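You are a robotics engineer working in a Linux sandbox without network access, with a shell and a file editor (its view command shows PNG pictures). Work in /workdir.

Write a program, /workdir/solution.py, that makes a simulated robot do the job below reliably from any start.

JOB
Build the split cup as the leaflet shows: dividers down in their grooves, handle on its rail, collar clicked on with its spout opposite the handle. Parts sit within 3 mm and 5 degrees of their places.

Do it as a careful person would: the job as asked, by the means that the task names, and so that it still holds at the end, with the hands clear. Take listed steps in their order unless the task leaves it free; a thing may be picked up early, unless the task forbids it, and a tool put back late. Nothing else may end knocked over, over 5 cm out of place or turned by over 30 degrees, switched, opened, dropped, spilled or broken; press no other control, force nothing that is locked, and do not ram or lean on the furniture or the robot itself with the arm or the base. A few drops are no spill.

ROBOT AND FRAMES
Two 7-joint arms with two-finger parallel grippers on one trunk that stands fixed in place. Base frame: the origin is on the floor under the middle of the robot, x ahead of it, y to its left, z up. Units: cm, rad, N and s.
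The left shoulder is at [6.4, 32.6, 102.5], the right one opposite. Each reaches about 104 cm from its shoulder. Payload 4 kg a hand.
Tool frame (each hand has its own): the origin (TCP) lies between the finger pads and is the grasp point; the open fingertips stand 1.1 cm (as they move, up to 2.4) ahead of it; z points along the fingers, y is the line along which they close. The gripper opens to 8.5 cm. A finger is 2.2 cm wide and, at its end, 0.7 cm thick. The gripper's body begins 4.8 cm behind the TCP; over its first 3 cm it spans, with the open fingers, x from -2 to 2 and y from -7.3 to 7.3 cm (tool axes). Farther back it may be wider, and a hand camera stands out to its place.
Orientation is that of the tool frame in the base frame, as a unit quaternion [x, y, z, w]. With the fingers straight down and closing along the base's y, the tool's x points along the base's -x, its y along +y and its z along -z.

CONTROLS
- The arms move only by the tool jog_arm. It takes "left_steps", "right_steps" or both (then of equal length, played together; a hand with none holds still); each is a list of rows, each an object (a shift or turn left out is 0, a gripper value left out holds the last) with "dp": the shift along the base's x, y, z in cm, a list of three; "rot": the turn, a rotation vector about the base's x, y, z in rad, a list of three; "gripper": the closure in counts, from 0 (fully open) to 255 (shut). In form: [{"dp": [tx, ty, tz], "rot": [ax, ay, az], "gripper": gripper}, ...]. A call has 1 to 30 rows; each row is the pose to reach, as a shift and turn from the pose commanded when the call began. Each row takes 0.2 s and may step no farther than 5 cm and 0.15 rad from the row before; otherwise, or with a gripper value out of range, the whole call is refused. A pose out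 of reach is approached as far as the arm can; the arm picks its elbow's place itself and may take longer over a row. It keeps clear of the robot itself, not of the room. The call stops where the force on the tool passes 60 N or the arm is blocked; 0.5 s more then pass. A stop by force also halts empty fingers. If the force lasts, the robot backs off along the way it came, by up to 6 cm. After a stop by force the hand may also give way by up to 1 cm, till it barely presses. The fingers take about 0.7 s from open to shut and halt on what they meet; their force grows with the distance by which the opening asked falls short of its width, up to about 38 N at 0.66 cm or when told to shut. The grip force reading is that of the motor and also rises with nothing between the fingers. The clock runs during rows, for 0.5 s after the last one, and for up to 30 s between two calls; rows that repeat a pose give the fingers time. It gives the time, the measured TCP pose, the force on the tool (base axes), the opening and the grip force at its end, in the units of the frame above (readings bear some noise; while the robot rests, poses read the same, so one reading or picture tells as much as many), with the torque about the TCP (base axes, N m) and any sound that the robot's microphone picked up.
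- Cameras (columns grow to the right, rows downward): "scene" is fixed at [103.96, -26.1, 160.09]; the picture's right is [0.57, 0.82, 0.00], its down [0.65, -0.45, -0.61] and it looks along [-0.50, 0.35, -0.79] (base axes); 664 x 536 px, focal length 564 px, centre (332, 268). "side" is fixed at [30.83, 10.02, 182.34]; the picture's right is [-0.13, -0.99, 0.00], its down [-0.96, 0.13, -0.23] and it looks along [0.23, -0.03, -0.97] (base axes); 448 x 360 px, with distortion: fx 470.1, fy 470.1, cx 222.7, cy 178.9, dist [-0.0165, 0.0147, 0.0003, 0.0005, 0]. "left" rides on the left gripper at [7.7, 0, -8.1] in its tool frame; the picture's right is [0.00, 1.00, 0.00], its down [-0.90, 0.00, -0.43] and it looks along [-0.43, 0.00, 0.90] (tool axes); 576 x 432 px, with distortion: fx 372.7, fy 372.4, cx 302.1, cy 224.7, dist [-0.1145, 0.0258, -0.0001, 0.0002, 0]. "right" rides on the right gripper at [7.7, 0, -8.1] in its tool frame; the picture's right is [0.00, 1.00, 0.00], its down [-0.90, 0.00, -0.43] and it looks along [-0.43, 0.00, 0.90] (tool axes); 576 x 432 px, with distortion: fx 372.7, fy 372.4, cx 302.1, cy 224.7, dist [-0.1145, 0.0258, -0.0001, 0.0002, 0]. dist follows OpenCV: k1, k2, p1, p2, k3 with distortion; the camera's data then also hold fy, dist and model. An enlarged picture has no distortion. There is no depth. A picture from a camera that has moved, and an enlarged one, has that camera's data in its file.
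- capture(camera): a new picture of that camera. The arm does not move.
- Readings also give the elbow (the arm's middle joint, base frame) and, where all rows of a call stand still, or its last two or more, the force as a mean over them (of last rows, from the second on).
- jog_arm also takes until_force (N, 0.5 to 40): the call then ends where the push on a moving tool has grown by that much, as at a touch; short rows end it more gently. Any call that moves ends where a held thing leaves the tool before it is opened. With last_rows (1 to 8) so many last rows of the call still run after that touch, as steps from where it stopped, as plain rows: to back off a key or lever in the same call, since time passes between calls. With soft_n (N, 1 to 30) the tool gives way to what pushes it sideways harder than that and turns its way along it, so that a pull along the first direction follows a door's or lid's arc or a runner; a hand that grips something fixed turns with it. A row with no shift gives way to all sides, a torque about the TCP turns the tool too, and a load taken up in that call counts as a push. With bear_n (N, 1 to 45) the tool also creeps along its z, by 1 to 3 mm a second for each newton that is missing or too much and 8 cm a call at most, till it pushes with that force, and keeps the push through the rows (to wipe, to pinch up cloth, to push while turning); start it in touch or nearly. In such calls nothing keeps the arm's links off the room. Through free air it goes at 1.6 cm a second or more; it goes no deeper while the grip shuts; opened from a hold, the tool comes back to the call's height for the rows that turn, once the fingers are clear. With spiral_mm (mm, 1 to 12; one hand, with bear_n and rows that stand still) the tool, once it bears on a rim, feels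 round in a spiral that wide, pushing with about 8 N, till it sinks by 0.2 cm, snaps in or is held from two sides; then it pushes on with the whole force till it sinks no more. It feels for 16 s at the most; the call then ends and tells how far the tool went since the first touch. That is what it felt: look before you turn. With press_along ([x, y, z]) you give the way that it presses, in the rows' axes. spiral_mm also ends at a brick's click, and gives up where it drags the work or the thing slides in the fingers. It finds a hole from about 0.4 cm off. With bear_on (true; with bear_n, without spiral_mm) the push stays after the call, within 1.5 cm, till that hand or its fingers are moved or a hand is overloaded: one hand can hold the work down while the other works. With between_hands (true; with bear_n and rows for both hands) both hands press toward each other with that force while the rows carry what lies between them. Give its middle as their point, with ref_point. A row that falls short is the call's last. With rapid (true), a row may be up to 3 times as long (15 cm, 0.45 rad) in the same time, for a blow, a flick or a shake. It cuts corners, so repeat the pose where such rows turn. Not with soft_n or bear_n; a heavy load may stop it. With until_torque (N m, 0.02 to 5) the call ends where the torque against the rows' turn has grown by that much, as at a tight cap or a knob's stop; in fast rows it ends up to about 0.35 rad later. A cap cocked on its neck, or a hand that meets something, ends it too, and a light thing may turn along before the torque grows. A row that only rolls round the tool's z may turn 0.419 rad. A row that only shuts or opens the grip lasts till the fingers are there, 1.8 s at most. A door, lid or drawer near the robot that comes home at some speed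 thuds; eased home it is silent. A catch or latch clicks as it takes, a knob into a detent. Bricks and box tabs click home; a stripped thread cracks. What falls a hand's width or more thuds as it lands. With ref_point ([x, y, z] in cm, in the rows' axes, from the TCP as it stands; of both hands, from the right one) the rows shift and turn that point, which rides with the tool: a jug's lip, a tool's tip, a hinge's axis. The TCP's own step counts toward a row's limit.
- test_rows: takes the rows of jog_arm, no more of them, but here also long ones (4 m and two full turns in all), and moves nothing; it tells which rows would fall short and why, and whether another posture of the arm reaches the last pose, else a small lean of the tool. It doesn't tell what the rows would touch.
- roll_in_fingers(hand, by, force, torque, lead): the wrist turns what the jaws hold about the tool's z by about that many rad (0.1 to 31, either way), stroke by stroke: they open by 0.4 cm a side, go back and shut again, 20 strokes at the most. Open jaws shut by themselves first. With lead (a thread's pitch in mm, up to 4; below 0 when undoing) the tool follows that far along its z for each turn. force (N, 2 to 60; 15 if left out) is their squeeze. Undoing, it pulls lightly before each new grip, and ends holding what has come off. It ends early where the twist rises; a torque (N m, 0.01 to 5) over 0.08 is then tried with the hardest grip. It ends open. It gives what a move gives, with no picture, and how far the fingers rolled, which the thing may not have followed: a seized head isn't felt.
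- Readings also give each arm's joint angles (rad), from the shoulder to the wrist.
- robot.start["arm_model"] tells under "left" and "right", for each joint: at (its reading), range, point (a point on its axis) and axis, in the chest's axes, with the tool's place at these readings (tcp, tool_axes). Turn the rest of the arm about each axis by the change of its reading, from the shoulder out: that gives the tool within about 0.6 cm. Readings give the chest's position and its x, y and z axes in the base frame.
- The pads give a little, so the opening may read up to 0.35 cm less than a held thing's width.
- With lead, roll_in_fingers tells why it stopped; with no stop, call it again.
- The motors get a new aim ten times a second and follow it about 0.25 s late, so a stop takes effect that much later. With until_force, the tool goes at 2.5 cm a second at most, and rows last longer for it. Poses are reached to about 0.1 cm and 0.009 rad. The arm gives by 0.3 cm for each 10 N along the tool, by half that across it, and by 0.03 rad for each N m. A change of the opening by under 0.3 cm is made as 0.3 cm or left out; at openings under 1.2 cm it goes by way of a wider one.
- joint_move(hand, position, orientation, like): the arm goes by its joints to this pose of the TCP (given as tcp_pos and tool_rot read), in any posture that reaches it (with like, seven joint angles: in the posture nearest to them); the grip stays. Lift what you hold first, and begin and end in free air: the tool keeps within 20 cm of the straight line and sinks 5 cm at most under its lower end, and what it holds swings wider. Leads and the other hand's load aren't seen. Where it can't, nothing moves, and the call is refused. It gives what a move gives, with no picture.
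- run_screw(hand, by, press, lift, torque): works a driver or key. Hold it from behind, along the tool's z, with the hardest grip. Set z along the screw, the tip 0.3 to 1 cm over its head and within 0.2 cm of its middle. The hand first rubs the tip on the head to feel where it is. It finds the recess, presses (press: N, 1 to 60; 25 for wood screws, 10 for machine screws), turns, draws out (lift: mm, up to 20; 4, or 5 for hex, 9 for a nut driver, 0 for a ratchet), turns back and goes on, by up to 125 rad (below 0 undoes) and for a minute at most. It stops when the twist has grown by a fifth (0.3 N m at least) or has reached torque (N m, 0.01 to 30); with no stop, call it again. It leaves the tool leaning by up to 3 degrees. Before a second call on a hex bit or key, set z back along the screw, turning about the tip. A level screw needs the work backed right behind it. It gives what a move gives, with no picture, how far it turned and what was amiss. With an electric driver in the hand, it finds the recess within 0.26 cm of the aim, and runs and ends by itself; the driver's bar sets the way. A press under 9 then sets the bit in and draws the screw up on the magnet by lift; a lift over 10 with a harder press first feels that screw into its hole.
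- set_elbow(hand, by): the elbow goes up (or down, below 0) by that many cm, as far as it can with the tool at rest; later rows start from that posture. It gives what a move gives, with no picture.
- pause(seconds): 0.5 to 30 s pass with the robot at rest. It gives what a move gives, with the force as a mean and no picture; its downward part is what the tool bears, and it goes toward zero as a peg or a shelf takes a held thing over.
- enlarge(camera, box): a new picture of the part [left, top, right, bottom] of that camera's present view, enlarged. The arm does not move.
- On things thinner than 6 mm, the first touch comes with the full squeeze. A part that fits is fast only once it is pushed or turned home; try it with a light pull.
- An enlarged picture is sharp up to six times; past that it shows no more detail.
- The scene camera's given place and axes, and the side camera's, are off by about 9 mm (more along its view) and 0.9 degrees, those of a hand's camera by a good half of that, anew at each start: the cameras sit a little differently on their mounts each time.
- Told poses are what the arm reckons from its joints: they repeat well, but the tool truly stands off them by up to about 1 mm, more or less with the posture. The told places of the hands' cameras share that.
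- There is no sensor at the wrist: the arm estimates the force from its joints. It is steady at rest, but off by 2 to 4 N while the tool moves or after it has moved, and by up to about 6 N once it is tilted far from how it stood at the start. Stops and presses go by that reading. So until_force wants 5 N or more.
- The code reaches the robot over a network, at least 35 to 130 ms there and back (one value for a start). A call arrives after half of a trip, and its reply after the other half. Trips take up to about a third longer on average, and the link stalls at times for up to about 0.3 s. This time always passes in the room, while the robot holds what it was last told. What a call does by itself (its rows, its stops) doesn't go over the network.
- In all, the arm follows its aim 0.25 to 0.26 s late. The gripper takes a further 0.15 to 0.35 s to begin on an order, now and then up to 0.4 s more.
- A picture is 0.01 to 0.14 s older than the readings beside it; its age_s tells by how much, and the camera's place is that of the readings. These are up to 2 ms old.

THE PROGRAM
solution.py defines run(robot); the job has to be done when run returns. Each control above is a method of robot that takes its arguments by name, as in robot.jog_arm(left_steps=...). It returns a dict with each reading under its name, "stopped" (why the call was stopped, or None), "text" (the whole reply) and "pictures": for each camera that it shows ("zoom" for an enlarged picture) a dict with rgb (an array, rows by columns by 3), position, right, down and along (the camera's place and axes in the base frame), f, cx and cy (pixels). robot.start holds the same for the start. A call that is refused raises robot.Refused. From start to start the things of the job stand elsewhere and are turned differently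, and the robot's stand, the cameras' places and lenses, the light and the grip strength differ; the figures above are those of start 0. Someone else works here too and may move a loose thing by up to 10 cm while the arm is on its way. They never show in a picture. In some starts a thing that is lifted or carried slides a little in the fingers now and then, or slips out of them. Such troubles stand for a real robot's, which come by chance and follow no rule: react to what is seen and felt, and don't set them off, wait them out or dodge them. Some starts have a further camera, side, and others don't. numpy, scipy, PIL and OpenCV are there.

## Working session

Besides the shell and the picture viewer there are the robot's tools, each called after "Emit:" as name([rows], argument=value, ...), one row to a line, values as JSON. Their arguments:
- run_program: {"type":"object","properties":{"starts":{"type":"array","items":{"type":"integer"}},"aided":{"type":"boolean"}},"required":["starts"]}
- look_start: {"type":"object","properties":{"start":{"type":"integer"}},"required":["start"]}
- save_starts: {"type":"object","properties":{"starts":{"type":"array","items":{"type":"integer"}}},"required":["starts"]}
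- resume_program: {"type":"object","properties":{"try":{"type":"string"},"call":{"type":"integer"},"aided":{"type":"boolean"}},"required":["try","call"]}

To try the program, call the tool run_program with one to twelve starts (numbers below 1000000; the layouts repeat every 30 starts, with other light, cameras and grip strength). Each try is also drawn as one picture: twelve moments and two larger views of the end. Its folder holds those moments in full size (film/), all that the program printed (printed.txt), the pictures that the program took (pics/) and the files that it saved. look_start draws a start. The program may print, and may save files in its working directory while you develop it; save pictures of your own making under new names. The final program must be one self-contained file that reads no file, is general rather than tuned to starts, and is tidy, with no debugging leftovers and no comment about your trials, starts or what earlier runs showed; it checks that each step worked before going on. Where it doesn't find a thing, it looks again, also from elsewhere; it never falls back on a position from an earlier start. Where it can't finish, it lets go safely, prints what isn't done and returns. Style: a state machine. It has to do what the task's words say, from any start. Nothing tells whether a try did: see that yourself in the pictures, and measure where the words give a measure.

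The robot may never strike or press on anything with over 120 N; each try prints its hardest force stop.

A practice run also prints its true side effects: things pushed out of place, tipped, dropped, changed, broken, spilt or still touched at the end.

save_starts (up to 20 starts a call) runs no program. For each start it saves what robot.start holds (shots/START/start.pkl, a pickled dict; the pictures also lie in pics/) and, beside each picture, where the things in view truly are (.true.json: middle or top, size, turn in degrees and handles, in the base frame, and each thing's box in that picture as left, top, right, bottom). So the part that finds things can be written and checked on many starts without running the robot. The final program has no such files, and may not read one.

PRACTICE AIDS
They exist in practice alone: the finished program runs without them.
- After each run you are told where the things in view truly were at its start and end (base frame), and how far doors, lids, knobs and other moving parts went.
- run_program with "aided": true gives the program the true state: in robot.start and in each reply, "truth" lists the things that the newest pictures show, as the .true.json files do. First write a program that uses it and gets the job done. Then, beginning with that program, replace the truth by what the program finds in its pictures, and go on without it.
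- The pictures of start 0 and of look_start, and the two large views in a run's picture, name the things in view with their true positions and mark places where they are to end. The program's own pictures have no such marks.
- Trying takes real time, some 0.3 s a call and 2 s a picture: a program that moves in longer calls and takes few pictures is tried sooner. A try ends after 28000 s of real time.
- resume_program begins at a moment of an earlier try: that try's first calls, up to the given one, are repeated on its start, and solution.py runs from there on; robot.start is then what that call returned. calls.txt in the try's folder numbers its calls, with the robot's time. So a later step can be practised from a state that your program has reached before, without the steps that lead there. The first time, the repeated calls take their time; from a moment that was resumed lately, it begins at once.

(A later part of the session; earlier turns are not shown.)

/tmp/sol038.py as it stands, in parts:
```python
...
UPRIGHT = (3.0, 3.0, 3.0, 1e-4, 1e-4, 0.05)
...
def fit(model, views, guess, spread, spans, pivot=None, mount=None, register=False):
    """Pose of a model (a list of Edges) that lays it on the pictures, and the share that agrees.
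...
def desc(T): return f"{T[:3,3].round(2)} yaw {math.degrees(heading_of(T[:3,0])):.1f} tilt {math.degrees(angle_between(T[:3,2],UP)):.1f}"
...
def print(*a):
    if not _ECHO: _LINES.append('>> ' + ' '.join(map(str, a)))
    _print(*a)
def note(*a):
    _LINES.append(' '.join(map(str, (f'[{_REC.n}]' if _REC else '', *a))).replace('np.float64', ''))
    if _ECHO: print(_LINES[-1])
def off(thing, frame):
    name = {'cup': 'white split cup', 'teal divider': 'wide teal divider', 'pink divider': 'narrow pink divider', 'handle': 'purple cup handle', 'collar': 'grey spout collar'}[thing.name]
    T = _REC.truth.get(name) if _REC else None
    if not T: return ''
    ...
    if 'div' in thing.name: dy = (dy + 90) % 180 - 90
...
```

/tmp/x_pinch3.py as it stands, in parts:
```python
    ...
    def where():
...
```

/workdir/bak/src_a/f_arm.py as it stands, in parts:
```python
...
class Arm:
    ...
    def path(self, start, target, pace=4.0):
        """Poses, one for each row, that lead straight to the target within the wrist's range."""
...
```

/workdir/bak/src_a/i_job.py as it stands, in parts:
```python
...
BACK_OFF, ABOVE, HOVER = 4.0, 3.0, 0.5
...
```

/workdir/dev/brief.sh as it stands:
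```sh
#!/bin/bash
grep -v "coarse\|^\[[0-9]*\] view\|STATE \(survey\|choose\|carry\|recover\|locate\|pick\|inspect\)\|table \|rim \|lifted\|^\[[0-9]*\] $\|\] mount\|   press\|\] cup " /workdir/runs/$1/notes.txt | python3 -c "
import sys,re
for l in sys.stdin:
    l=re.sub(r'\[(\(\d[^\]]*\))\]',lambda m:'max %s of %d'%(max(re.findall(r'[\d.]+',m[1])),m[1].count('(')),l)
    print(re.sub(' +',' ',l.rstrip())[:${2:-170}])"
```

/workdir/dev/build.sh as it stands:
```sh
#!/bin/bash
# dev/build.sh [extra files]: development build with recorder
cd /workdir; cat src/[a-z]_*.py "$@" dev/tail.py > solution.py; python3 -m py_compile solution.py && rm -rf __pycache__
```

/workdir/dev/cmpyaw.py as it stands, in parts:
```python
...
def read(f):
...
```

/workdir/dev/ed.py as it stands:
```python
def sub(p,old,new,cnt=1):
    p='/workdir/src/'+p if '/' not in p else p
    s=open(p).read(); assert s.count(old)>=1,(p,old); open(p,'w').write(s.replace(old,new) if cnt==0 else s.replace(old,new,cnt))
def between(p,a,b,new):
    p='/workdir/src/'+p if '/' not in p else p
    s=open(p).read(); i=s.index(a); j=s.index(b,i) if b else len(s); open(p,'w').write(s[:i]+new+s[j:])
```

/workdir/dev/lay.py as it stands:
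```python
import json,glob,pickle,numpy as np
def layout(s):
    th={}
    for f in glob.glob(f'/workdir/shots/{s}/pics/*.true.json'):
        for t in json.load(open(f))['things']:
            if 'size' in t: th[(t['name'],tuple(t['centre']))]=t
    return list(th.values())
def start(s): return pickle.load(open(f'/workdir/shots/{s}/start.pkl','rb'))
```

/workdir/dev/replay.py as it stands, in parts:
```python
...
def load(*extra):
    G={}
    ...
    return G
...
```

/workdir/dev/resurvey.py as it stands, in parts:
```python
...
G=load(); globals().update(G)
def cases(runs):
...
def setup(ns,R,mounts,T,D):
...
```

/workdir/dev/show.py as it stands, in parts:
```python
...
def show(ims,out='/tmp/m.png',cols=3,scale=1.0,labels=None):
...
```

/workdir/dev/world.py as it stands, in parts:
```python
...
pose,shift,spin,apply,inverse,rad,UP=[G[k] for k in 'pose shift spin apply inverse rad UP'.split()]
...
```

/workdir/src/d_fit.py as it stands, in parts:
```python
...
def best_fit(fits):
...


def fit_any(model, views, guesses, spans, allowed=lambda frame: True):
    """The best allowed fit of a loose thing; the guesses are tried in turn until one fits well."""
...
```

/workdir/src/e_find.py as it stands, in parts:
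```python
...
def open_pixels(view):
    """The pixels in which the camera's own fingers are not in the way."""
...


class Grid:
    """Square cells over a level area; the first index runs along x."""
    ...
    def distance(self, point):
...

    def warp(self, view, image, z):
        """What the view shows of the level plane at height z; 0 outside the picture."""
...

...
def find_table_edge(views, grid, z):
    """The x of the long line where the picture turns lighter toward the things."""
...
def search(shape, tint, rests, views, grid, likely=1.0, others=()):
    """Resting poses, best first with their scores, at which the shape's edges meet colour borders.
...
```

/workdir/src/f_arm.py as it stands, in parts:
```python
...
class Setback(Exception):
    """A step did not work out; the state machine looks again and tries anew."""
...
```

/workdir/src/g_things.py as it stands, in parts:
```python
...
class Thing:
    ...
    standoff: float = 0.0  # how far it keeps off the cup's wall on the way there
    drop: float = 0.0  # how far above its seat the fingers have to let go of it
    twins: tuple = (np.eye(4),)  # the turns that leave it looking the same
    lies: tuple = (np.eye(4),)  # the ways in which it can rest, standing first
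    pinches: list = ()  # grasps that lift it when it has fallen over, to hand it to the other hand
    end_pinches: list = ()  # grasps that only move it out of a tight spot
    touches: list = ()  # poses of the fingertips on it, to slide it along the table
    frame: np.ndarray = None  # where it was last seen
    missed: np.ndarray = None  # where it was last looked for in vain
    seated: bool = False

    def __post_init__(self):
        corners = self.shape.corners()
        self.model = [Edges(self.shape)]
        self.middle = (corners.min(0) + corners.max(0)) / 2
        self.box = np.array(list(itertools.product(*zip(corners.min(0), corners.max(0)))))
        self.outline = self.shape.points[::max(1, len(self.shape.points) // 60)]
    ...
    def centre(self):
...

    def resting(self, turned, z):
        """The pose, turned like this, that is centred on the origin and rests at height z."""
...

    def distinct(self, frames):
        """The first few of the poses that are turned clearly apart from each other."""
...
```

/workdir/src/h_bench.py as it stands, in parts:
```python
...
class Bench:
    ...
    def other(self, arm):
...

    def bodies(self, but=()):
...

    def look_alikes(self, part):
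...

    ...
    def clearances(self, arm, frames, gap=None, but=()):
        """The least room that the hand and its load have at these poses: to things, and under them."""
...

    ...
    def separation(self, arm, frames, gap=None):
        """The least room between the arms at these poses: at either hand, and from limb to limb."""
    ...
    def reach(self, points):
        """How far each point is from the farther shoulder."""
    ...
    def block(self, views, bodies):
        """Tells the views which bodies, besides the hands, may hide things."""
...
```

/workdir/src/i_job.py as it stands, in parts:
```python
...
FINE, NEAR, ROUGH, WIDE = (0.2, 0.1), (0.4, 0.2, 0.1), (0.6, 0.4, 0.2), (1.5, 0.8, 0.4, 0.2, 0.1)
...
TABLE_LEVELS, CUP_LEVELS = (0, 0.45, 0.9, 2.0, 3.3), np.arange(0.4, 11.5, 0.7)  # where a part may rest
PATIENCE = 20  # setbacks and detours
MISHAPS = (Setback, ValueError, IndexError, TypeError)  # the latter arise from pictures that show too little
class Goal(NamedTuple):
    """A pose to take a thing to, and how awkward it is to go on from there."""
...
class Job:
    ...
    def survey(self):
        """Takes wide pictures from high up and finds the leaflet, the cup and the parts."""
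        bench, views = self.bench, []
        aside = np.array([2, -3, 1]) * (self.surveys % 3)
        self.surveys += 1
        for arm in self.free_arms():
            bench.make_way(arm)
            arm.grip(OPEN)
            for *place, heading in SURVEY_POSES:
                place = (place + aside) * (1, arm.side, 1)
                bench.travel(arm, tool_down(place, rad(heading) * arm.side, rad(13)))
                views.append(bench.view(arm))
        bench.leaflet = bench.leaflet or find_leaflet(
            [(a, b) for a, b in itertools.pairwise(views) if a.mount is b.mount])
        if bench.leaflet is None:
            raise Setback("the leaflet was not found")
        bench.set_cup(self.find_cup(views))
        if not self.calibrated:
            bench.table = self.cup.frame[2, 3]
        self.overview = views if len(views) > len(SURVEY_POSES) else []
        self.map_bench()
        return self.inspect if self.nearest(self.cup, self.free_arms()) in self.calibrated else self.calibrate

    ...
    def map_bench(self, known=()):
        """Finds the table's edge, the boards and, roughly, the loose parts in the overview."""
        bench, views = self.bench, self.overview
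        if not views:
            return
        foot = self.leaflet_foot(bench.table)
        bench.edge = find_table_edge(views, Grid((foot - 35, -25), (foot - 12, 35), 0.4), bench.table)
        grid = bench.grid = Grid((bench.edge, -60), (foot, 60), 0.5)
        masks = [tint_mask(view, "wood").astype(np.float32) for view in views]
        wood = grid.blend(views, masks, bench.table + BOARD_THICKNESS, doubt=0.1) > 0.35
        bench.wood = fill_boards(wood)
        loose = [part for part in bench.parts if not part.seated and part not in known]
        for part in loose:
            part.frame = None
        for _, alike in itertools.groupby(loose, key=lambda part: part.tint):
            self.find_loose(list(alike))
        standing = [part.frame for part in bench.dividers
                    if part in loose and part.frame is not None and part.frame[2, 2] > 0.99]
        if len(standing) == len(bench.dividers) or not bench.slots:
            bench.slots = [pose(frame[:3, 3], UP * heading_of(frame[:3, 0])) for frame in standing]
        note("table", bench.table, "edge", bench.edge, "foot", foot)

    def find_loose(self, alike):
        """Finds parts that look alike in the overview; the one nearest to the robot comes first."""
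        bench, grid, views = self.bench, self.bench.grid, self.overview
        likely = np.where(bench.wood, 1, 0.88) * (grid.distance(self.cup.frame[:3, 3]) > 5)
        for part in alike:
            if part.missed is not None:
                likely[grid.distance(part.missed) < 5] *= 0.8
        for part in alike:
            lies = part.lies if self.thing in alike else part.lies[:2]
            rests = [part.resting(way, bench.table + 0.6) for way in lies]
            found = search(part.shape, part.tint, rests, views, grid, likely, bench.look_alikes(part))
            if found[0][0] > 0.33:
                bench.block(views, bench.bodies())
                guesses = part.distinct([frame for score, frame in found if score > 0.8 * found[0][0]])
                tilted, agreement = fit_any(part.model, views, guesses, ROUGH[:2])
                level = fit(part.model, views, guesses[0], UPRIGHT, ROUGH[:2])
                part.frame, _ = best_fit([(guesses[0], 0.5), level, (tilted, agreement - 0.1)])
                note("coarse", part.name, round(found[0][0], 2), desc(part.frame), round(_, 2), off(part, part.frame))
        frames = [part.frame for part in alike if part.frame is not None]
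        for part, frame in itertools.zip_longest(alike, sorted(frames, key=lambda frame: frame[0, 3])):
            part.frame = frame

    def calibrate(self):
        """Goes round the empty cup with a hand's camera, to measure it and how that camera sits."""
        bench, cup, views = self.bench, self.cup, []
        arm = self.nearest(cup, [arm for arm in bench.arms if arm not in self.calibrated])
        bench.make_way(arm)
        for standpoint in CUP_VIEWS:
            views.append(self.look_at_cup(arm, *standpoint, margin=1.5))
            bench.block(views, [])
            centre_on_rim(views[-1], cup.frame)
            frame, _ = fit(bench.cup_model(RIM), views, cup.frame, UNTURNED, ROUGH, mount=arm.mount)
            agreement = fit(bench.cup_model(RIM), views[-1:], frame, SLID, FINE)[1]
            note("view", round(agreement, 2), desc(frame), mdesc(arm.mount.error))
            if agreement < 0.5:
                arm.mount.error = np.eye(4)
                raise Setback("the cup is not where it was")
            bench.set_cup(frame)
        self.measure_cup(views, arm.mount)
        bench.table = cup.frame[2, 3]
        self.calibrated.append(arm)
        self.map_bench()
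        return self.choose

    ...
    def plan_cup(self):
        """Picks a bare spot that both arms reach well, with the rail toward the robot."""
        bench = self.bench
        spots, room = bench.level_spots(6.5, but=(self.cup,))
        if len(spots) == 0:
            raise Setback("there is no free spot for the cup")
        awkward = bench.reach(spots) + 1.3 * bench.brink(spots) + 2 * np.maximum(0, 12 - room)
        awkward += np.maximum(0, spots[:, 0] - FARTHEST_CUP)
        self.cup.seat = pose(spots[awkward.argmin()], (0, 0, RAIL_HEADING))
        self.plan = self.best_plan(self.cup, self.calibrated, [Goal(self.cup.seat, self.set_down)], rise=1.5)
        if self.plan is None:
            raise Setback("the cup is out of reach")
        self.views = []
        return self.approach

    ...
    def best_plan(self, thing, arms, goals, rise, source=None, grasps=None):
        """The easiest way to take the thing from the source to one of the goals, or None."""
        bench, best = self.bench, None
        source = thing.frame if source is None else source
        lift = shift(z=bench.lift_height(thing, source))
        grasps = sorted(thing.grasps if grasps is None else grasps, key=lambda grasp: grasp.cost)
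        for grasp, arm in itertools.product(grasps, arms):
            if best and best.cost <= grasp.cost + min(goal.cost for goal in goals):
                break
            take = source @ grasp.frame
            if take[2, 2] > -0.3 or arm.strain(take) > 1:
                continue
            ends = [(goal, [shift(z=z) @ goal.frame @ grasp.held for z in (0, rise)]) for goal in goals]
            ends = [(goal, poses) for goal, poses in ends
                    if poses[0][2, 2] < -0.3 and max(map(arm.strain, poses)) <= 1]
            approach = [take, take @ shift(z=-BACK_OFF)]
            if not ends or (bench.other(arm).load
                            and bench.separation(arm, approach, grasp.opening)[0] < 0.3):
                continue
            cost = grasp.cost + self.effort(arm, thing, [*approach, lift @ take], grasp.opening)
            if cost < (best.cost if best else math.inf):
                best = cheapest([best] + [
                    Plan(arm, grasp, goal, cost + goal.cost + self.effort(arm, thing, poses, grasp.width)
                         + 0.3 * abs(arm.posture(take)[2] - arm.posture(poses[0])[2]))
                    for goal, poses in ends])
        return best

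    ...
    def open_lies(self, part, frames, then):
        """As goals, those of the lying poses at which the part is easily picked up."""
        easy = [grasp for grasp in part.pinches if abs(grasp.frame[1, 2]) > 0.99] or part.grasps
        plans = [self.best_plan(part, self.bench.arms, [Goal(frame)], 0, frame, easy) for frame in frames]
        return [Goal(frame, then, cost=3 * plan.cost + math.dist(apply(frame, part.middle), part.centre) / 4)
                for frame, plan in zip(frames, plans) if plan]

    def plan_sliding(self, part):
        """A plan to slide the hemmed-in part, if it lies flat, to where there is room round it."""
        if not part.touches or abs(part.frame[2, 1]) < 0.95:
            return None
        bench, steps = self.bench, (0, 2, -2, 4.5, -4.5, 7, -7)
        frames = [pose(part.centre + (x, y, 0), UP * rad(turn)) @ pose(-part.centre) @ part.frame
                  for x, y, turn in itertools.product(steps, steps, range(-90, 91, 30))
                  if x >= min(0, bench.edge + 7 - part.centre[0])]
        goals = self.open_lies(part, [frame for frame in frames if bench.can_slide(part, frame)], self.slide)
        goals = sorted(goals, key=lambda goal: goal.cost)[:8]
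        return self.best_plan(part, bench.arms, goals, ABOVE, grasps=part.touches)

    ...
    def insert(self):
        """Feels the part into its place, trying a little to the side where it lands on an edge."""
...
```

```bash
cd /workdir && grep "^\[514\]" runs/043_start14/notes.txt | cut -c1-160; cat > /tmp/t.py <<'E'
import sys; sys.path.insert(0,'/workdir/dev')
from resurvey import *
for d,ns,R,mounts,T,D in cases(['043_start14']):
    if ns[-1]==514:
        job,D=setup(ns,R,mounts,T,D); job.map_bench(); print('\n'.join(G['_LINES'])); print(job.bench.leaflet)
E
python3 /tmp/t.py; cat dev/cover.py dev/covstat.py; ls -la /tmp/ph
```

```text
[514] rim 0.3941623568534851 [54.    5.6  84.48]
[514] coarse pink divider 0.74 [59.75 29.5  76.58] yaw 120.0 tilt 0.0 <off [ 0.25  0.1  -0.32] 1.0 true tilt 2>
[514] coarse pink divider 0.46 [54.75 28.   76.58] yaw -140.0 tilt 0.0 <off [-4.75 -1.4  -0.32] -79.0 true tilt 2>
[514] coarse handle 0.68 [ 61.98 -15.03  76.58] yaw 140.0 tilt 0.0 <off [ 0.35 -0.4  -0.32] 0.0 true tilt 0>
[514] coarse collar 0.31 [ 52.79 -24.33  76.54] yaw -10.0 tilt 0.0 <off [ 2.95  1.2  -0.04] 82.0 true tilt 9>
[514] table 75.97786549525163 edge 53.74733419964964 foot 66.34733419964964
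[514] STATE inspect pink divider t 757.2
 coarse pink divider 0.74 [59.67 29.48 76.72] yaw 119.0 tilt 0.0 0.77 
 coarse pink divider 0.44 [56.37 29.39 76.65] yaw -80.0 tilt 25.0 0.5 
 coarse handle 0.68 [ 61.71 -14.73  76.65] yaw 140.2 tilt 0.0 0.93 
 table 76 edge 54.162406158559754 foot 67.56240615855975
(array([-0.87,  0.  ,  0.5 ]), np.float64(20.736731659824454))
"""python3 dev/cover.py OUT STEP IN...: which rest poses the planner can deal with."""
from world import *
import pickle,time,collections
W={}
def setup(r):
    if r['n'] not in W:
        job=world(r['n']); W[r['n']]=(job,[p.frame for p in job.bench.parts])
    job,fr=W[r['n']]; b=job.bench; park(job)
    for k,(p,f) in enumerate(zip(b.parts,fr)): p.frame,p.seated=f,k<r['k']
    b.set_cup(r['cup']); job.cup.seat=r['cup']; p=job.thing=b.parts[r['k']]; p.frame=max((r['rest']@t for t in p.twins),key=lambda f:f[2,2])
    return job,p
def plan(job,p):
    if hasattr(job,'plan_part'): return job.plan_part(p)
    return job.plan_seating(p,job.bench.arms) or (job.plan_hand_over if p.pinches else job.plan_standing)(p) or job.plan_laying(p)
def kind(job,p,pl):
    if pl is None: return 'NONE'
    if hasattr(pl.goal,'then'): return pl.goal.then.__name__
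    return 'align' if pl.goal.twin is not None else 'hand_over' if pl.grasp in p.pinches else 'set_down'
if __name__=='__main__':
    R=sum((pickle.load(open(f,'rb')) for f in sys.argv[3:]),[])[::int(sys.argv[2])]; out=[]
    for r in R:
        job,p=setup(r); t0=time.time(); ks=[]
        if p.centre[2]<75: continue
        for _ in range(3):
            pl=plan(job,p); ks.append(kind(job,p,pl))
            if len(ks)==1 and pl: r['grasp']=(pl.grasp.width,pl.grasp.frame,pl.cost)
            if ks[-1] not in('set_down','slide'): break
            p.frame=pl.goal.frame
        r['kind']='>'.join(ks); r['time']=time.time()-t0; out.append(r); pickle.dump(out,open(sys.argv[1],'wb'))
from world import *
import pickle,collections
np.set_printoptions(suppress=True,precision=1,linewidth=170)
R=sum((pickle.load(open(f,'rb')) for f in sys.argv[1:]),[])
for name,ks in(('div',range(4)),('handle',[4])):
    S=[r for r in R if r['k'] in ks]; C=collections.Counter(r['kind'] for r in S)
    print(name,len(S),{k:f"{v} ({100*v/len(S):.0f}%, {np.mean([r['time'] for r in S if r['kind']==k]):.1f}s)" for k,v in C.most_common()})
    print('  ',collections.Counter((r['kind'].split('>')[0],round(r['grasp'][0],1)) for r in S if 'grasp' in r).most_common())
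total 2172
drwxr-xr-x 2 agent agent   4096 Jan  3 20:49 .
drwxrwxrwt 7 root  root    4096 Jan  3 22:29 ..
-rw-r--r-- 1 agent agent 335951 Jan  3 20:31 a0.pkl
-rw-r--r-- 1 agent agent 339871 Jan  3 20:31 a1.pkl
-rw-r--r-- 1 agent agent 629426 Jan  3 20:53 b0.pkl
-rw-r--r-- 1 agent agent 621366 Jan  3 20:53 b1.pkl
-rw-r--r-- 1 agent agent 136130 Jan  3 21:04 c0.pkl
-rw-r--r-- 1 agent agent 134835 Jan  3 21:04 c1.pkl
-rw-r--r-- 1 agent agent   2139 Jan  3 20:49 x0
-rw-r--r-- 1 agent agent   2133 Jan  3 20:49 x1
```

```bash
cd /workdir && python3 - <<'E'
import glob,re
n=0
for f in sorted(glob.glob('runs/0[2-4]*/notes.txt')):
    L=[(int(m[1]),float(m[2]),float(m[3])) for m in re.finditer(r'\[(\d+)\] table \S+ edge (\S+) foot (\S+)',open(f).read())]
    n+=len(L)
    for c,e,ft in L:
        if not 21<ft-e<27.5: print(f,c,round(e,1),round(ft,1))
print(n)
E
cat > /tmp/t.py <<'E'
import sys; sys.path.insert(0,'/workdir/dev')
from resurvey import *
from show import show
for d,ns,R,mounts,T,D in cases(['043_start14']):
    if ns[-1]==514:
        job,D=setup(ns,R,mounts,T,D); views=job.overview; grid=Grid((31.3,-25),(54.3,35),0.4); z=76; slopes=[]
        for view in views:
            valid = ndimage.minimum_filter(grid.warp(view, open_pixels(view), z), 5) > 0.99
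            slope = np.gradient(grid.warp(view, np.log(view.rgb[..., 2] + 4), z), axis=0)
            slopes.append(np.percentile(np.where(valid, slope, 0), 40, axis=1))
        st=np.sum(np.maximum(slopes,0),0); print(np.c_[grid.x[:,0],100*st][st>0.002].T)
        show([v.rgb.astype(np.uint8) for v in views],cols=3,scale=0.8)
E
python3 /tmp/t.py
```

```text
runs/020_start2/notes.txt 16 55.8 76.4
runs/024_start2/notes.txt 18 55.8 76.4
runs/040_start53/notes.txt 28 50.3 71.3
runs/040_start53/notes.txt 52 50.3 71.3
runs/043_start14/notes.txt 514 53.7 66.3
runs/043_start14/notes.txt 527 53.7 66.3
runs/043_start2/notes.txt 28 55.6 76.6
918
[[44.5  51.7  52.9  53.3  53.7  54.1 ]
 [ 6.48  0.21  0.95  2.1   2.36  1.8 ]]
```

View /tmp/m.png

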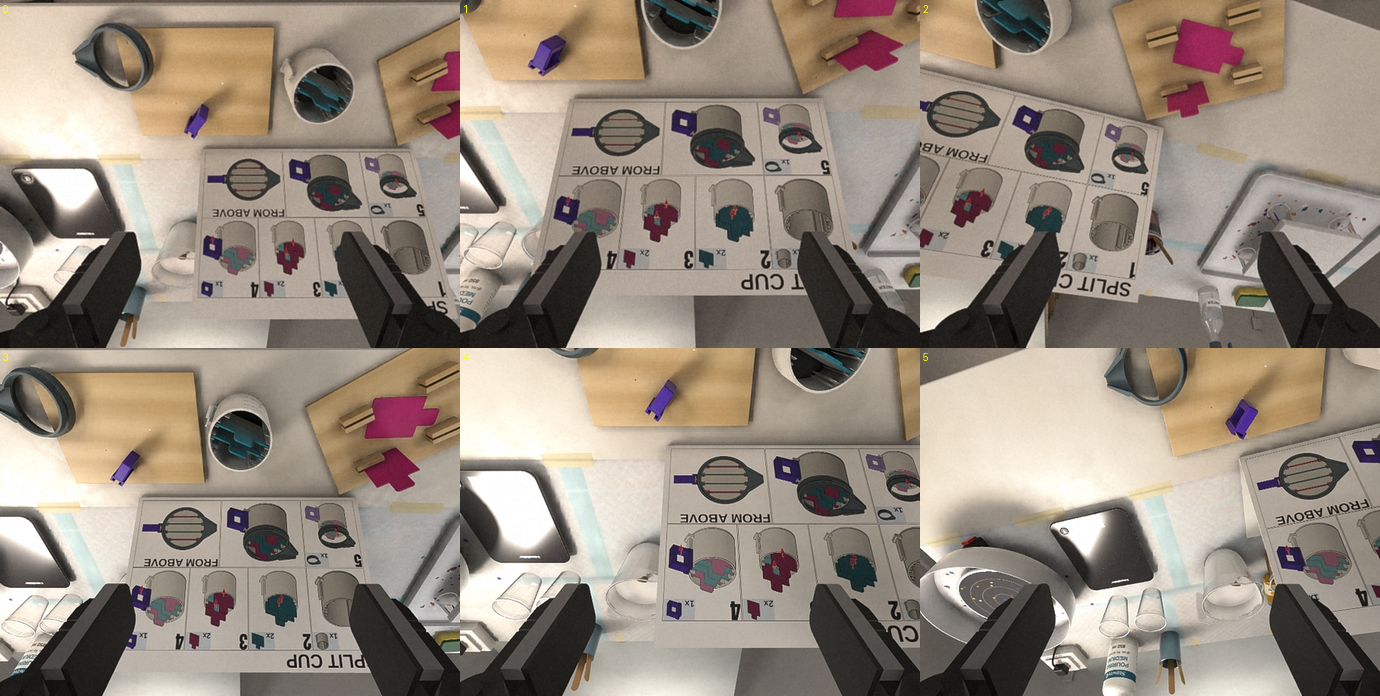

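```bash
cd /workdir && dev/brief.sh 043_start14 200 | awk -F'[][]' '$2>230' | grep -v "route None\|stopped in row" | head -70
```

```text
[236] loose pink divider max 1.0 of 2 [57.41 24.82 76.8 ] yaw 118.5 tilt 21.6 <off [ 0.02 0.05 -0.17] -0.5 true tilt 22>
[236] STATE approach pink divider t 328.6
[236] plan left 0.57 grasp t [-0. 0. 10.7] r [ 0. 180. 0.] 0.22 goal [56.59 4.68 76.31] yaw 65.8 tilt 0.0 align
[240] before grasp 0.94 t [-0.01 0.12 -0.04] r [0.3 0.04 0.33] <off [-0.07 -0. -0.18] -0.1 true tilt 22>
[243] gripped 1.04 38.7 [ 0.1 -1.2 3.1] t [ 0.08 0.12 -0.24] r [0.56 0.39 0.37]
[286] loose pink divider max 0.18 of 20 [54.91 5.51 90.85] yaw -178.1 tilt 102.5 <off [ -5.33 -15.08 7.8 ] 63.9 true tilt 20>
[286] inspect 1.0 [54.23 5.79 75.88] yaw -114.2 tilt 0.0
[286] check pink divider 0.0 t [0. 0. 0.] r [-0. 0. 0.] <off [ -2. -20.77 -0.32] -52.2 true tilt 20>
[297] loose pink divider max 0.97 of 2 [57.1 24.65 76.79] yaw 118.5 tilt 20.0 <off [ 0.1 0.02 -0.13] 0.5 true tilt 20>
[297] STATE approach pink divider t 429.6
[297] plan left 7.34 grasp t [-0. 1.99 5.5 ] r [ 76.58 76.58 -64.26] 6.2 goal [57.8 27.44 79.86] yaw 25.0 tilt 45.0 hand_over
[301] before grasp 0.74 t [ 0.1 -0. 0.12] r [-0.05 -0.08 0.01] <off [ 0.08 0.12 -0.02] 0.5 true tilt 20>
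[304] pinch t [-0.04 0.01 1.28] r [ 0.14 0.54 -0.17] 7.1 [ 1.9 -3.2 2.1]
[305] gripped 6.14 38.8 [ 1.7 -2.5 3. ] t [-0.05 0.02 1.25] r [ 0.16 0.01 -0.12]
[306] STATE hand_over pink divider t 445.4
[307] ! set_elbow ['left hand out of reach, approached as far as the arm can: row 1']
[308] route [[13.5, 25.3, 11.4], [13.5, 25.3, 16.0], [13.5, 25.3, 16.0], [14.6, 24.5, 16.0], [14.6, 24.5, 16.0], [14.6, 24.5, 8.2]]
>> setback in hand_over: the left arm did not get to [59. 25. 84.]
[317] route [[14.6, 24.4, 13.3], [14.6, 24.4, 16.0], [14.6, 24.4, 16.0], [13.5, 25.3, 16.0], [13.5, 25.3, 16.0], [13.5, 25.3, 11.4]]
[324] ! set_elbow ['left hand out of reach, approached as far as the arm can: row 1']
[324] route [[13.5, 25.3, 11.4]]
[325] set down t [0.01 1.49 4.75] r [-0.24 0.16 0.2 ] 6.22
[329] ! set_elbow ['left hand out of reach, approached as far as the arm can: row 1']
[368] loose pink divider max 0.19 of 20 [67.03 -0.73 81.94] yaw -70.2 tilt 60.6 <off [ 3.1 -32. 2.34] -10.2 true tilt 2>
[368] inspect 0.99 [54.22 5.78 75.84] yaw -114.2 tilt 0.0
[368] check pink divider 0.0 t [0. 0. 0.] r [ 0. 0. -0.] <off [ -3.21 -24.48 -0.66] -54.2 true tilt 2>
[375] loose pink divider max 0.97 of 2 [51.69 26.54 76.93] yaw 158.2 tilt 76.2 <off [ 0.02 0.12 -0.11] 0.2 true tilt 76>
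[375] FORCED slide True
[375] STATE approach pink divider t 568.6
[375] plan left 7.2 grasp t [0.75 2.7 7.3 ] r [ 98.45 -76.58 17.36] 2.0 goal [52.33 24.22 76.93] yaw -171.8 tilt 76.2 slide
[380] before grasp 0.84 t [-0.14 -0.06 -0.15] r [-0.23 0.01 -0.07] <off [ 0.09 -0.06 -0.18] 0.1 true tilt 76>
[381] STATE slide pink divider t 581.4
[383] touch t [ 0.02 0.02 -0.13] r [ 0.33 -0.21 0.09] [ 0.6 -1.6 1.6]
[384] slid t [ 0.3 -0.1 0.44] r [0.02 0.15 0.46] [ 0.9 -0.3 3.1]
[396] loose pink divider max 0.94 of 2 [51.64 26.44 76.82] yaw 158.8 tilt 76.0 <off [ 0.01 0.13 -0.19] -0.2 true tilt 76>
[396] STATE approach pink divider t 605.2
[396] plan right 3.9 grasp t [0. 1.82 1.8 ] r [ 69.28 -69.28 69.28] 6.2 goal [53.51 29.1 79.86] yaw 180.0 tilt 45.0 hand_over
[404] before grasp 1.0 t [-0.01 0.15 -0.08] r [ 0.14 -0.1 0.01] <off [-0.01 0.02 -0.08] -0.3 true tilt 76>
[407] pinch t [0.08 0.11 0.48] r [-0.14 0.53 0.06] 7.1 [-1.1 0.7 2.9]
[408] gripped 6.25 38.4 [-0.4 -0.7 5.4] t [0.08 0.2 0.25] r [-0.44 0.75 0.12]
[410] STATE hand_over pink divider t 627.5
[411] route [[8.1, 27.7, 7.9], [9.6, 29.3, 6.3]]
[413] held 1.0 moved t [-0.17 -0.05 0.19] r [-0.18 0.7 -0.41] to seat False <off [-0.07 -0.05 -0.09] -0.5 true tilt 45> max 1.0 of 3
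[413] STATE approach pink divider t 630.3
[413] plan left 0.84 grasp t [-0.21 0. 10.68] r [ 0. 170. 0.] 0.22 goal [56.59 4.72 76.24] yaw 65.8 tilt 0.0 align
[415] ! test_rows ['left hand would fall short: row 4 (row 4: joint 1, 6 at its end (1 is at the shoulder); short by 6.5 cm and 0.506 rad; another posture of the arm reac']
[416] ! test_rows ['left hand would fall short: row 4, 5 (row 4: joint 1, 6 at its end (1 is at the shoulder); short by 6.4 cm and 0.576 rad; another posture of the arm r']
[417] ! test_rows ['left hand would fall short: row 5, 6 (row 5: joint 1, 6 at its end (1 is at the shoulder); short by 0.1 cm and 0.262 rad; another posture of the arm r']
[418] ! test_rows ['left hand would fall short: row 3, 4, 5 (row 3: joint 1, 6 at its end (1 is at the shoulder); short by 0.7 cm and 0.07 rad; another posture of the arm']
[419] ! test_rows ['left hand would fall short: row 5, 6 (row 5: joint 1, 6 at its end (1 is at the shoulder); short by 0.2 cm and 0.332 rad; another posture of the arm r']
[420] ! test_rows ['left hand would fall short: row 3, 4, 5 (row 3: joint 1, 6 at its end (1 is at the shoulder); short by 1.8 cm and 0.192 rad; another posture of the ar']
[421] ! test_rows ['left hand would fall short: row 5, 6 (row 5: joint 1, 6 at its end (1 is at the shoulder); short by 0.2 cm and 0.419 rad; another posture of the arm r']
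[422] ! test_rows ['left hand would fall short: row 6, 7 (row 6: joint 1, 6 at its end (1 is at the shoulder); short by 5.1 cm and 0.262 rad; another posture of the arm r']
[423] ! test_rows ['left hand would fall short: row 6, 7 (row 6: joint 1, 6 at its end (1 is at the shoulder); short by 6.4 cm and 0.227 rad; another posture of the arm r']
>> setback in approach: no clear way for the left arm to [54. 40. 90.]
[426] route [[9.6, 29.3, 11.5], [8.0, 27.5, 8.2]]
[427] route [[8.0, 27.5, 8.2]]
[428] set down t [0.02 2.34 0.58] r [ 0.07 0.08 -0.03] 6.25
[468] loose pink divider max 0.16 of 20 [62.31 6.5 84.92] yaw 3.5 tilt 91.7 <off [ 3.14 -28.09 2.57] 63.5 true tilt 0>
[468] inspect 0.99 [54.21 5.78 75.83] yaw -114.2 tilt 0.0
[468] check pink divider 0.0 t [0. 0. 0.] r [-0. -0. 0.] <off [ -2.82 -24.58 -0.67] -54.2 true tilt 0>
[474] loose pink divider max 0.94 of 2 [52.38 26.08 76.82] yaw 178.7 tilt 89.8 <off [-0.01 0.08 -0.16] -0.3 true tilt 90>
[474] STATE approach pink divider t 709.3
[474] plan left 7.81 grasp t [-0. 1.82 1.8 ] r [ 69.28 69.28 -69.28] 6.2 goal [52.25 32.92 79.76] yaw 25.0 tilt 45.0 hand_over
[479] before grasp 0.89 t [0.05 0.03 0.03] r [ 0.12 -0.05 -0.04] <off [-0.05 0.11 -0.15] -0.3 true tilt 90>
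[482] pinch t [-0.03 -0.06 0.21] r [-0.02 -0.01 -0.19] 7.1 [-0.7 -1.1 1. ]
[483] gripped 4.62 3.5 [-1.1 -1.6 13.7] t [-0.01 -0.22 -0.51] r [ 0.55 0.07 -0.11]
[527] loose pink divider max 0.15 of 20 [57.43 5.91 87.92] yaw 6.8 tilt 93.1 <off [ -1.61 -28.76 5.43] 67.8 true tilt 2>
[527] inspect 0.99 [54.21 5.79 75.85] yaw -114.2 tilt 0.0
[527] check pink divider 0.0 t [0. 0. 0.] r [-0. 0. -0.] <off [ -2.92 -24.67 -0.65] -53.2 true tilt 2>
```

```bash
cd /workdir && cat dev/world.py; grep ">>" runs/043_start14/notes.txt runs/043_start101/notes.txt runs/043_start2/notes.txt runs/043_start7/notes.txt runs/043_start3/notes.txt | cut -c10-150 | uniq -c | head -70
```

```text
"""A Job for each layout, built from the saved truth, with a kinematic stand-in for the robot."""
import os; os.environ['OMP_NUM_THREADS']=os.environ['OPENBLAS_NUM_THREADS']='1'
import sys,math,numpy as np; sys.path.insert(0,'/workdir/dev')
from replay import load
from lay import start,layout
from scipy.spatial.transform import Rotation as Rot
G=load(); G['note']=lambda *a:None
pose,shift,spin,apply,inverse,rad,UP=[G[k] for k in 'pose shift spin apply inverse rad UP'.split()]
class Refused(Exception): pass
class Fake:
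    Refused=Refused
    def __init__(s,n):
        s.start=start(n); s.r={k:v for k,v in s.start.items() if k not in('pictures','arm_model')}; s.r.update(text='',stopped=None); s.rows=[]
    def place(s,arm,f):
        h=arm.name; s.r={**s.r,h+'_tcp_pos':f[:3,3],h+'_tool_rot':Rot.from_matrix(f[:3,:3]).as_quat(),h+'_elbow':arm.limbs(f)[0],h+'_joint angles':[0]*6+[arm.side*arm.posture(f)[2]]}
        arm.link.readings=s.r
    def joint_move(s,hand,position,orientation,like):
        s.place(s.arms[hand],G['tool_down'](position,0)); return s.r
    def test_rows(s,**k): return {'text':'every row is in reach'}
    def set_elbow(s,**k): return s.r
    def jog_arm(s,**k):
        for h in('left','right'):
            a=s.arms[h]; f0=a.frame
            for row in k.get(h+'_steps',[]):
                f=pose(turn=row.get('rot',(0,0,0)))@f0; f[:3,3]=f0[:3,3]+row.get('dp',0); s.rows.append(f)
                if 'gripper' in row: s.r={**s.r,h+'_finger_gap':float(np.interp(-row['gripper'],(-255,-240,-200,-100,0),(0,0.56,1.85,5.24,8.52)))}
            if h+'_steps' in k: s.place(a,f)
        return s.r
def world(n):
    L=layout(n); g=lambda k:[t for t in L if k in t['name']]
    R=Fake(n); job=G['Job'](R); b=job.bench; R.arms={a.name:a for a in b.arms}; job.R=R
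    D=[t for t in g('divider') if 'stand' not in t['name']]; c=np.mean([t['centre'] for t in D],0)
    b.table=76.0; b.edge=round((c[0]-12-44)/5)*5+44.1; foot=b.edge+23.4
    nrm=np.array([-0.87,0,0.493]); b.leaflet=(nrm,-nrm@[foot,0,76])
    cup=g('white split')[0]; b.set_cup(pose([*cup['centre'][:2],76],UP*rad(cup['yaw'])))
    B=g('parts board'); B=(B[0]['centre'][:2],B[0]['yaw']) if B else ([b.edge+12.5,c[1]-47],-90)
    job.boards=[pose([c[0]-0.25,c[1],76],UP*rad(D[0]['yaw'])),pose([*B[0],76],UP*rad(B[1]))]
    b.grid=G['Grid']((b.edge,-60),(foot,60),0.5); P=np.stack([b.grid.x,b.grid.y,0*b.grid.x],-1)
    b.wood=np.any([(np.abs(apply(inverse(f),P)[...,:2])<(12.1,9.1)).all(-1) for f in job.boards],0)
    for col in('teal','pink'):
        for p,t in zip([d for d in b.dividers if d.tint==col],sorted(g(col),key=lambda t:t['centre'][0])): p.frame=pose([*t['centre'][:2],76.9],UP*rad(t['yaw']))
    b.slots=[d.frame.copy() for d in b.dividers]
    h=g('handle')[0]; b.handle.frame=shift(*h['centre'][:2])@b.handle.resting(spin(z=rad(h['yaw']))@spin(x=rad(90*(h['centre'][2]<78.3))),h['foot_top_z'][0])
    h=g('collar')[0]; b.collar.frame=shift(*h['centre'][:2])@b.collar.resting(spin(z=rad(h['yaw']+180)),76.9)
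    job.calibrated=list(b.arms); job.thing=job.cup; park(job)
    job.plan_cup(); b.set_cup(job.cup.seat)
    return job
def park(job):
    for a in job.bench.arms:
        a.load=None; a.aim=job.bench.parking(a); job.R.place(a,a.aim); a.grip(8.52)
def take(job,part,plan):
    """Puts the fake arm where it is after the pick."""
    b,a=job.bench,plan.arm; a.grip(plan.grasp.width)
    a.load,a.grasp,a.taken_from,a.least_gap,a.in_hand=part,plan.grasp,part.frame,0,inverse(plan.grasp.held)
    a.aim=shift(z=b.lift_height(part,part.frame))@part.frame@plan.grasp.frame; job.R.place(a,a.aim); part.frame=a.aim@a.in_hand
def carry(job,part,plan):
    """The part's poses, row by row, on its way to the seat."""
    job.thing,job.plan=part,plan; f0=part.frame; take(job,part,plan); a=plan.arm; job.R.rows=[a.aim]
    try: job.bench.travel(a,job.over_seat(part.entry+G['ABOVE'])@inverse(a.in_hand)); return [f@a.in_hand for f in job.R.rows]
    finally: part.frame=f0; park(job)
def seat(job,part): part.seated=True; job.bench.set_cup(job.cup.frame)
if __name__=='__main__':
    for n in map(int,sys.argv[1:]) if len(sys.argv)>1 else range(30):
        job=world(n); b=job.bench; out=f"{n:2d} edge {b.edge:.0f} cup +{job.cup.frame[0,3]-b.edge:.1f} y {job.cup.frame[1,3]:.0f} {job.plan.cost:.1f}|"
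        for p in b.parts:
            pl=job.plan_seating(p,b.arms)
            if pl:
                try: rows=carry(job,p,pl); x=[f[0,3]-b.edge for f in rows]; out+=f" {pl.arm.name[0]}{pl.cost:.1f} w{pl.grasp.width:.1f} n{len(rows)} x{np.mean(x):.0f}|"
                except G['Setback']: out+=' NOWAY|'
            else: out+=' NONE|'
            seat(job,p)
        try: job.plan_press()
        except G['Setback']: out+=' NOPRESS'
        print(out,flush=True)
      1 start14/notes.txt:>> setback in align: the pink divider has slipped out of the fingers
      1 start14/notes.txt:>> setback in pick: the fingers did not close on the pink divider
      1 start14/notes.txt:>> setback in hand_over: the left arm did not get to [59. 25. 84.]
      1 start14/notes.txt:>> setback in approach: no clear way for the left arm to [54. 40. 90.]
      1 start14/notes.txt:>> setback in pick: the fingers did not close on the pink divider
      1 start14/notes.txt:>> setback in hand_over: the pink divider has slipped out of the fingers
      1 start14/notes.txt:>> the split cup is built
      1 start14/notes.txt:>> cpu 214
      1 start101/notes.txt:>> setback in align: the teal divider has slipped out of the fingers
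      1 start101/notes.txt:>> setback in align: the pink divider has slipped out of the fingers
      1 start101/notes.txt:>> setback in pick: the fingers met something on their way to the pink divider
      1 start101/notes.txt:>> setback in approach: the pink divider has been moved
     12 start101/notes.txt:>> setback in pick: the fingers met something on their way to the pink divider
      1 start101/notes.txt:>> setback in approach: the pink divider has been moved
      1 start101/notes.txt:>> setback in pick: the fingers met something on their way to the pink divider
      1 start101/notes.txt:>> not done: pink divider not in place, pink divider not in place, handle not in place, collar not in place, collar not cl
      1 start101/notes.txt:>> cpu 373
      1 start2/notes.txt:>> setback in align: the pink divider has slipped out of the fingers
      6 start2/notes.txt:>> setback in pick: the fingers did not close on the pink divider
      1 start2/notes.txt:>> the split cup is built
      1 start2/notes.txt:>> cpu 229
      1 start7/notes.txt:>> setback in approach: the cup has been moved
      1 start7/notes.txt:>> setback in align: the teal divider has slipped out of the fingers
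      1 start7/notes.txt:>> setback in hand_over: no clear way for the right arm to [70. 10. 84.]
      1 start7/notes.txt:>> setback in align: the pink divider has slipped out of the fingers
      1 start7/notes.txt:>> the split cup is built
      1 start7/notes.txt:>> cpu 158
      1 start3/notes.txt:>> setback in approach: the cup has been moved
      1 start3/notes.txt:>> setback in align: the teal divider has slipped out of the fingers
      1 start3/notes.txt:>> setback in pick: the fingers did not close on the teal divider
      1 start3/notes.txt:>> the split cup is built
      1 start3/notes.txt:>> cpu 128
```

```bash
cd /workdir && cat > /tmp/e5.py <<'E'
import sys; sys.path.insert(0,'/workdir/dev')
from ed import *
sub('i_job.py','''        bench.edge = find_table_edge(views, Grid((foot - 35, -25), (foot - 12, 35), 0.4), bench.table)
''','''        if self.cup.seat is None:
            bench.edge = find_table_edge(views, Grid((foot - 35, -25), (foot - 16, 35), 0.4), bench.table)
''')
sub('i_job.py','np.array([2, -3, 1]) * (self.surveys % 3)','np.array([2, -3, 1]) * (0, -1, 1)[self.surveys % 3]')
sub('i_job.py','''            approach = [take, take @ shift(z=-BACK_OFF)]
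            if not ends or (bench.other(arm).load
                            and bench.separation(arm, approach, grasp.opening)[0] < 0.3):
                continue
''','''            if not ends or bench.clearances(arm, [take], grasp.width, but=(thing,))[0] < 0:
                continue
            approach = [take, take @ shift(z=-BACK_OFF)]
            if bench.other(arm).load and bench.separation(arm, approach, grasp.opening)[0] < 0.3:
                continue
''')
sub('i_job.py','''        if self.plan is None:
            raise Setback(f"the {part.name} cannot be taken as it lies")''','''        if self.plan is None:
            part.missed = part.centre
            raise Setback(f"the {part.name} cannot be taken as it lies")''')
between('i_job.py','    def find_loose','    def calibrate','''    def find_loose(self, alike):
        """Finds parts that look alike in the overview, and puts the handiest of them first."""
        bench, grid, views = self.bench, self.bench.grid, self.overview
        likely = np.where(bench.wood, 1, 0.88) * (grid.distance(self.cup.frame[:3, 3]) > 5)
        missed = [part.missed for part in alike if part.missed is not None]
        for place in missed:
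            likely[grid.distance(place) < 5] *= 0.8
        for part in alike:
            lies = part.lies if self.thing in alike else part.lies[:2]
            rests = [part.resting(way, bench.table + 0.6) for way in lies]
            found = search(part.shape, part.tint, rests, views, grid, likely, bench.look_alikes(part))
            if found[0][0] > 0.33:
                bench.block(views, bench.bodies())
                guesses = part.distinct([frame for score, frame in found if score > 0.8 * found[0][0]])
                tilted, agreement = fit_any(part.model, views, guesses, ROUGH[:2])
                level = fit(part.model, views, guesses[0], UPRIGHT, ROUGH[:2])
                part.frame, _ = best_fit([(guesses[0], 0.5), level, (tilted, agreement - 0.1)])
                note("coarse", part.name, round(found[0][0], 2), desc(part.frame), round(_, 2), off(part, part.frame))
        seen = sorted((part for part in alike if part.frame is not None), key=lambda part: (
            any(math.dist(part.centre, place) < 1 for place in missed), part.centre[0]))
        for part, frame in itertools.zip_longest(alike, [part.frame for part in seen]):
            part.frame = frame

''')
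sub('g_things.py','# where it was last looked for in vain','# where it was last looked for in vain, or could not be taken')
between('i_job.py','''        return [Goal(frame, then, cost=3 * plan.cost''','    def plan_sliding','''        centres = np.array([apply(frame, part.middle) for frame in frames]).reshape(-1, 3)
        far = (np.linalg.norm(centres - part.centre, axis=1) + self.bench.reach(centres)) / 4
        return [Goal(frame, then, cost=3 * plan.cost + cost)
                for frame, plan, cost in zip(frames, plans, far) if plan]

''')
sub('i_job.py','abs(part.frame[2, 1]) < 0.95','abs(part.frame[2, 1]) < 0.99')
sub('i_job.py','PATIENCE = 20','PATIENCE = 30')
E
python3 /tmp/e5.py; cd dev; export OMP_NUM_THREADS=1; python3 covstat.py /tmp/ph/c0.pkl /tmp/ph/c1.pkl; python3 -c "
import pickle;print(len(pickle.load(open('/tmp/ph/b0.pkl','rb'))),len(pickle.load(open('/tmp/ph/c0.pkl','rb'))))"; (timeout 560 python3 cover.py /tmp/ph/d0.pkl 7 /tmp/ph/b0.pkl & timeout 560 python3 cover.py /tmp/ph/d1.pkl 7 /tmp/ph/b1.pkl; wait); python3 covstat.py /tmp/ph/d0.pkl /tmp/ph/d1.pkl
```

```text
div 397 {'hand_over': '180 (45%, 0.8s)', 'align': '149 (38%, 0.0s)', 'slide>hand_over': '42 (11%, 5.2s)', 'set_down>hand_over': '14 (4%, 4.6s)', 'NONE': '11 (3%, 4.4s)', 'slide>align': '1 (0%, 3.3s)'}
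   [(('hand_over', 6.2), 86), (('align', 0.2), 75), (('align', 2.6), 74), (('hand_over', 8.0), 71), (('slide', 2.0), 43), (('hand_over', 0.2), 15), (('set_down', 7.9), 10), (('hand_over', 5.8), 5), (('set_down', 2.6), 3), (('hand_over', 7.5), 3), (('set_down', 6.2), 1)]
handle 89 {'set_down>align': '51 (57%, 0.7s)', 'align': '19 (21%, 0.0s)', 'set_down>set_down>align': '18 (20%, 4.9s)', 'NONE': '1 (1%, 3.7s)'}
   [(('set_down', 4.2), 43), (('align', 1.6), 19), (('set_down', 4.9), 16), (('set_down', 1.6), 5), (('set_down', 2.1), 3), (('set_down', 0.9), 2)]
2220 244
div 509 {'hand_over': '228 (45%, 0.8s)', 'align': '201 (39%, 0.0s)', 'NONE': '73 (14%, 6.7s)', 'slide>align': '5 (1%, 2.8s)', 'slide>slide>slide': '2 (0%, 14.2s)'}
   [(('align', 0.2), 105), (('hand_over', 6.2), 99), (('align', 2.6), 96), (('hand_over', 8.0), 78), (('hand_over', 0.2), 31), (('hand_over', 7.7), 13), (('slide', 2.0), 7), (('hand_over', 6.0), 7)]
handle 119 {'set_down>align': '66 (55%, 0.6s)', 'align': '33 (28%, 0.0s)', 'set_down>set_down>align': '19 (16%, 4.6s)', 'NONE': '1 (1%, 3.7s)'}
   [(('set_down', 4.2), 59), (('align', 1.6), 33), (('set_down', 4.9), 14), (('set_down', 2.1), 4), (('set_down', 1.6), 3), (('set_down', 0.9), 3), (('set_down', 1.0), 2)]
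```

```bash
cd /workdir && sed -i 's/if abs(grasp.frame\[1, 2\]) > 0.99\]/if abs(grasp.frame[1, 2]) > 0.98]/' src/i_job.py; cd dev; export OMP_NUM_THREADS=1;  (timeout 570 python3 cover.py /tmp/ph/d0.pkl 9 /tmp/ph/b0.pkl & timeout 570 python3 cover.py /tmp/ph/d1.pkl 9 /tmp/ph/b1.pkl; wait); python3 covstat.py /tmp/ph/d0.pkl /tmp/ph/d1.pkl
```

```text
div 397 {'hand_over': '187 (47%, 0.8s)', 'align': '143 (36%, 0.0s)', 'slide>hand_over': '40 (10%, 5.1s)', 'set_down>hand_over': '17 (4%, 3.4s)', 'NONE': '10 (3%, 2.1s)'}
   [(('hand_over', 6.2), 89), (('align', 0.2), 75), (('hand_over', 8.0), 68), (('align', 2.6), 68), (('slide', 2.0), 40), (('hand_over', 0.2), 18), (('set_down', 7.9), 16), (('hand_over', 7.7), 9), (('hand_over', 6.0), 3), (('set_down', 2.6), 1)]
handle 89 {'set_down>align': '51 (57%, 0.6s)', 'align': '19 (21%, 0.0s)', 'set_down>set_down>align': '17 (19%, 4.5s)', 'set_down>set_down>set_down': '1 (1%, 9.4s)', 'NONE': '1 (1%, 3.9s)'}
   [(('set_down', 4.2), 43), (('align', 1.6), 19), (('set_down', 4.9), 16), (('set_down', 1.6), 5), (('set_down', 2.1), 3), (('set_down', 0.9), 2)]
```

```bash
cd /workdir && (cd dev && timeout 500 python3 world.py | cut -c1-210 | grep -c -v "NONE\|NOWAY\|NOPRESS"); dev/build.sh dev/inject_div.py && cp -r src bak/src_n
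```

```text
27
```

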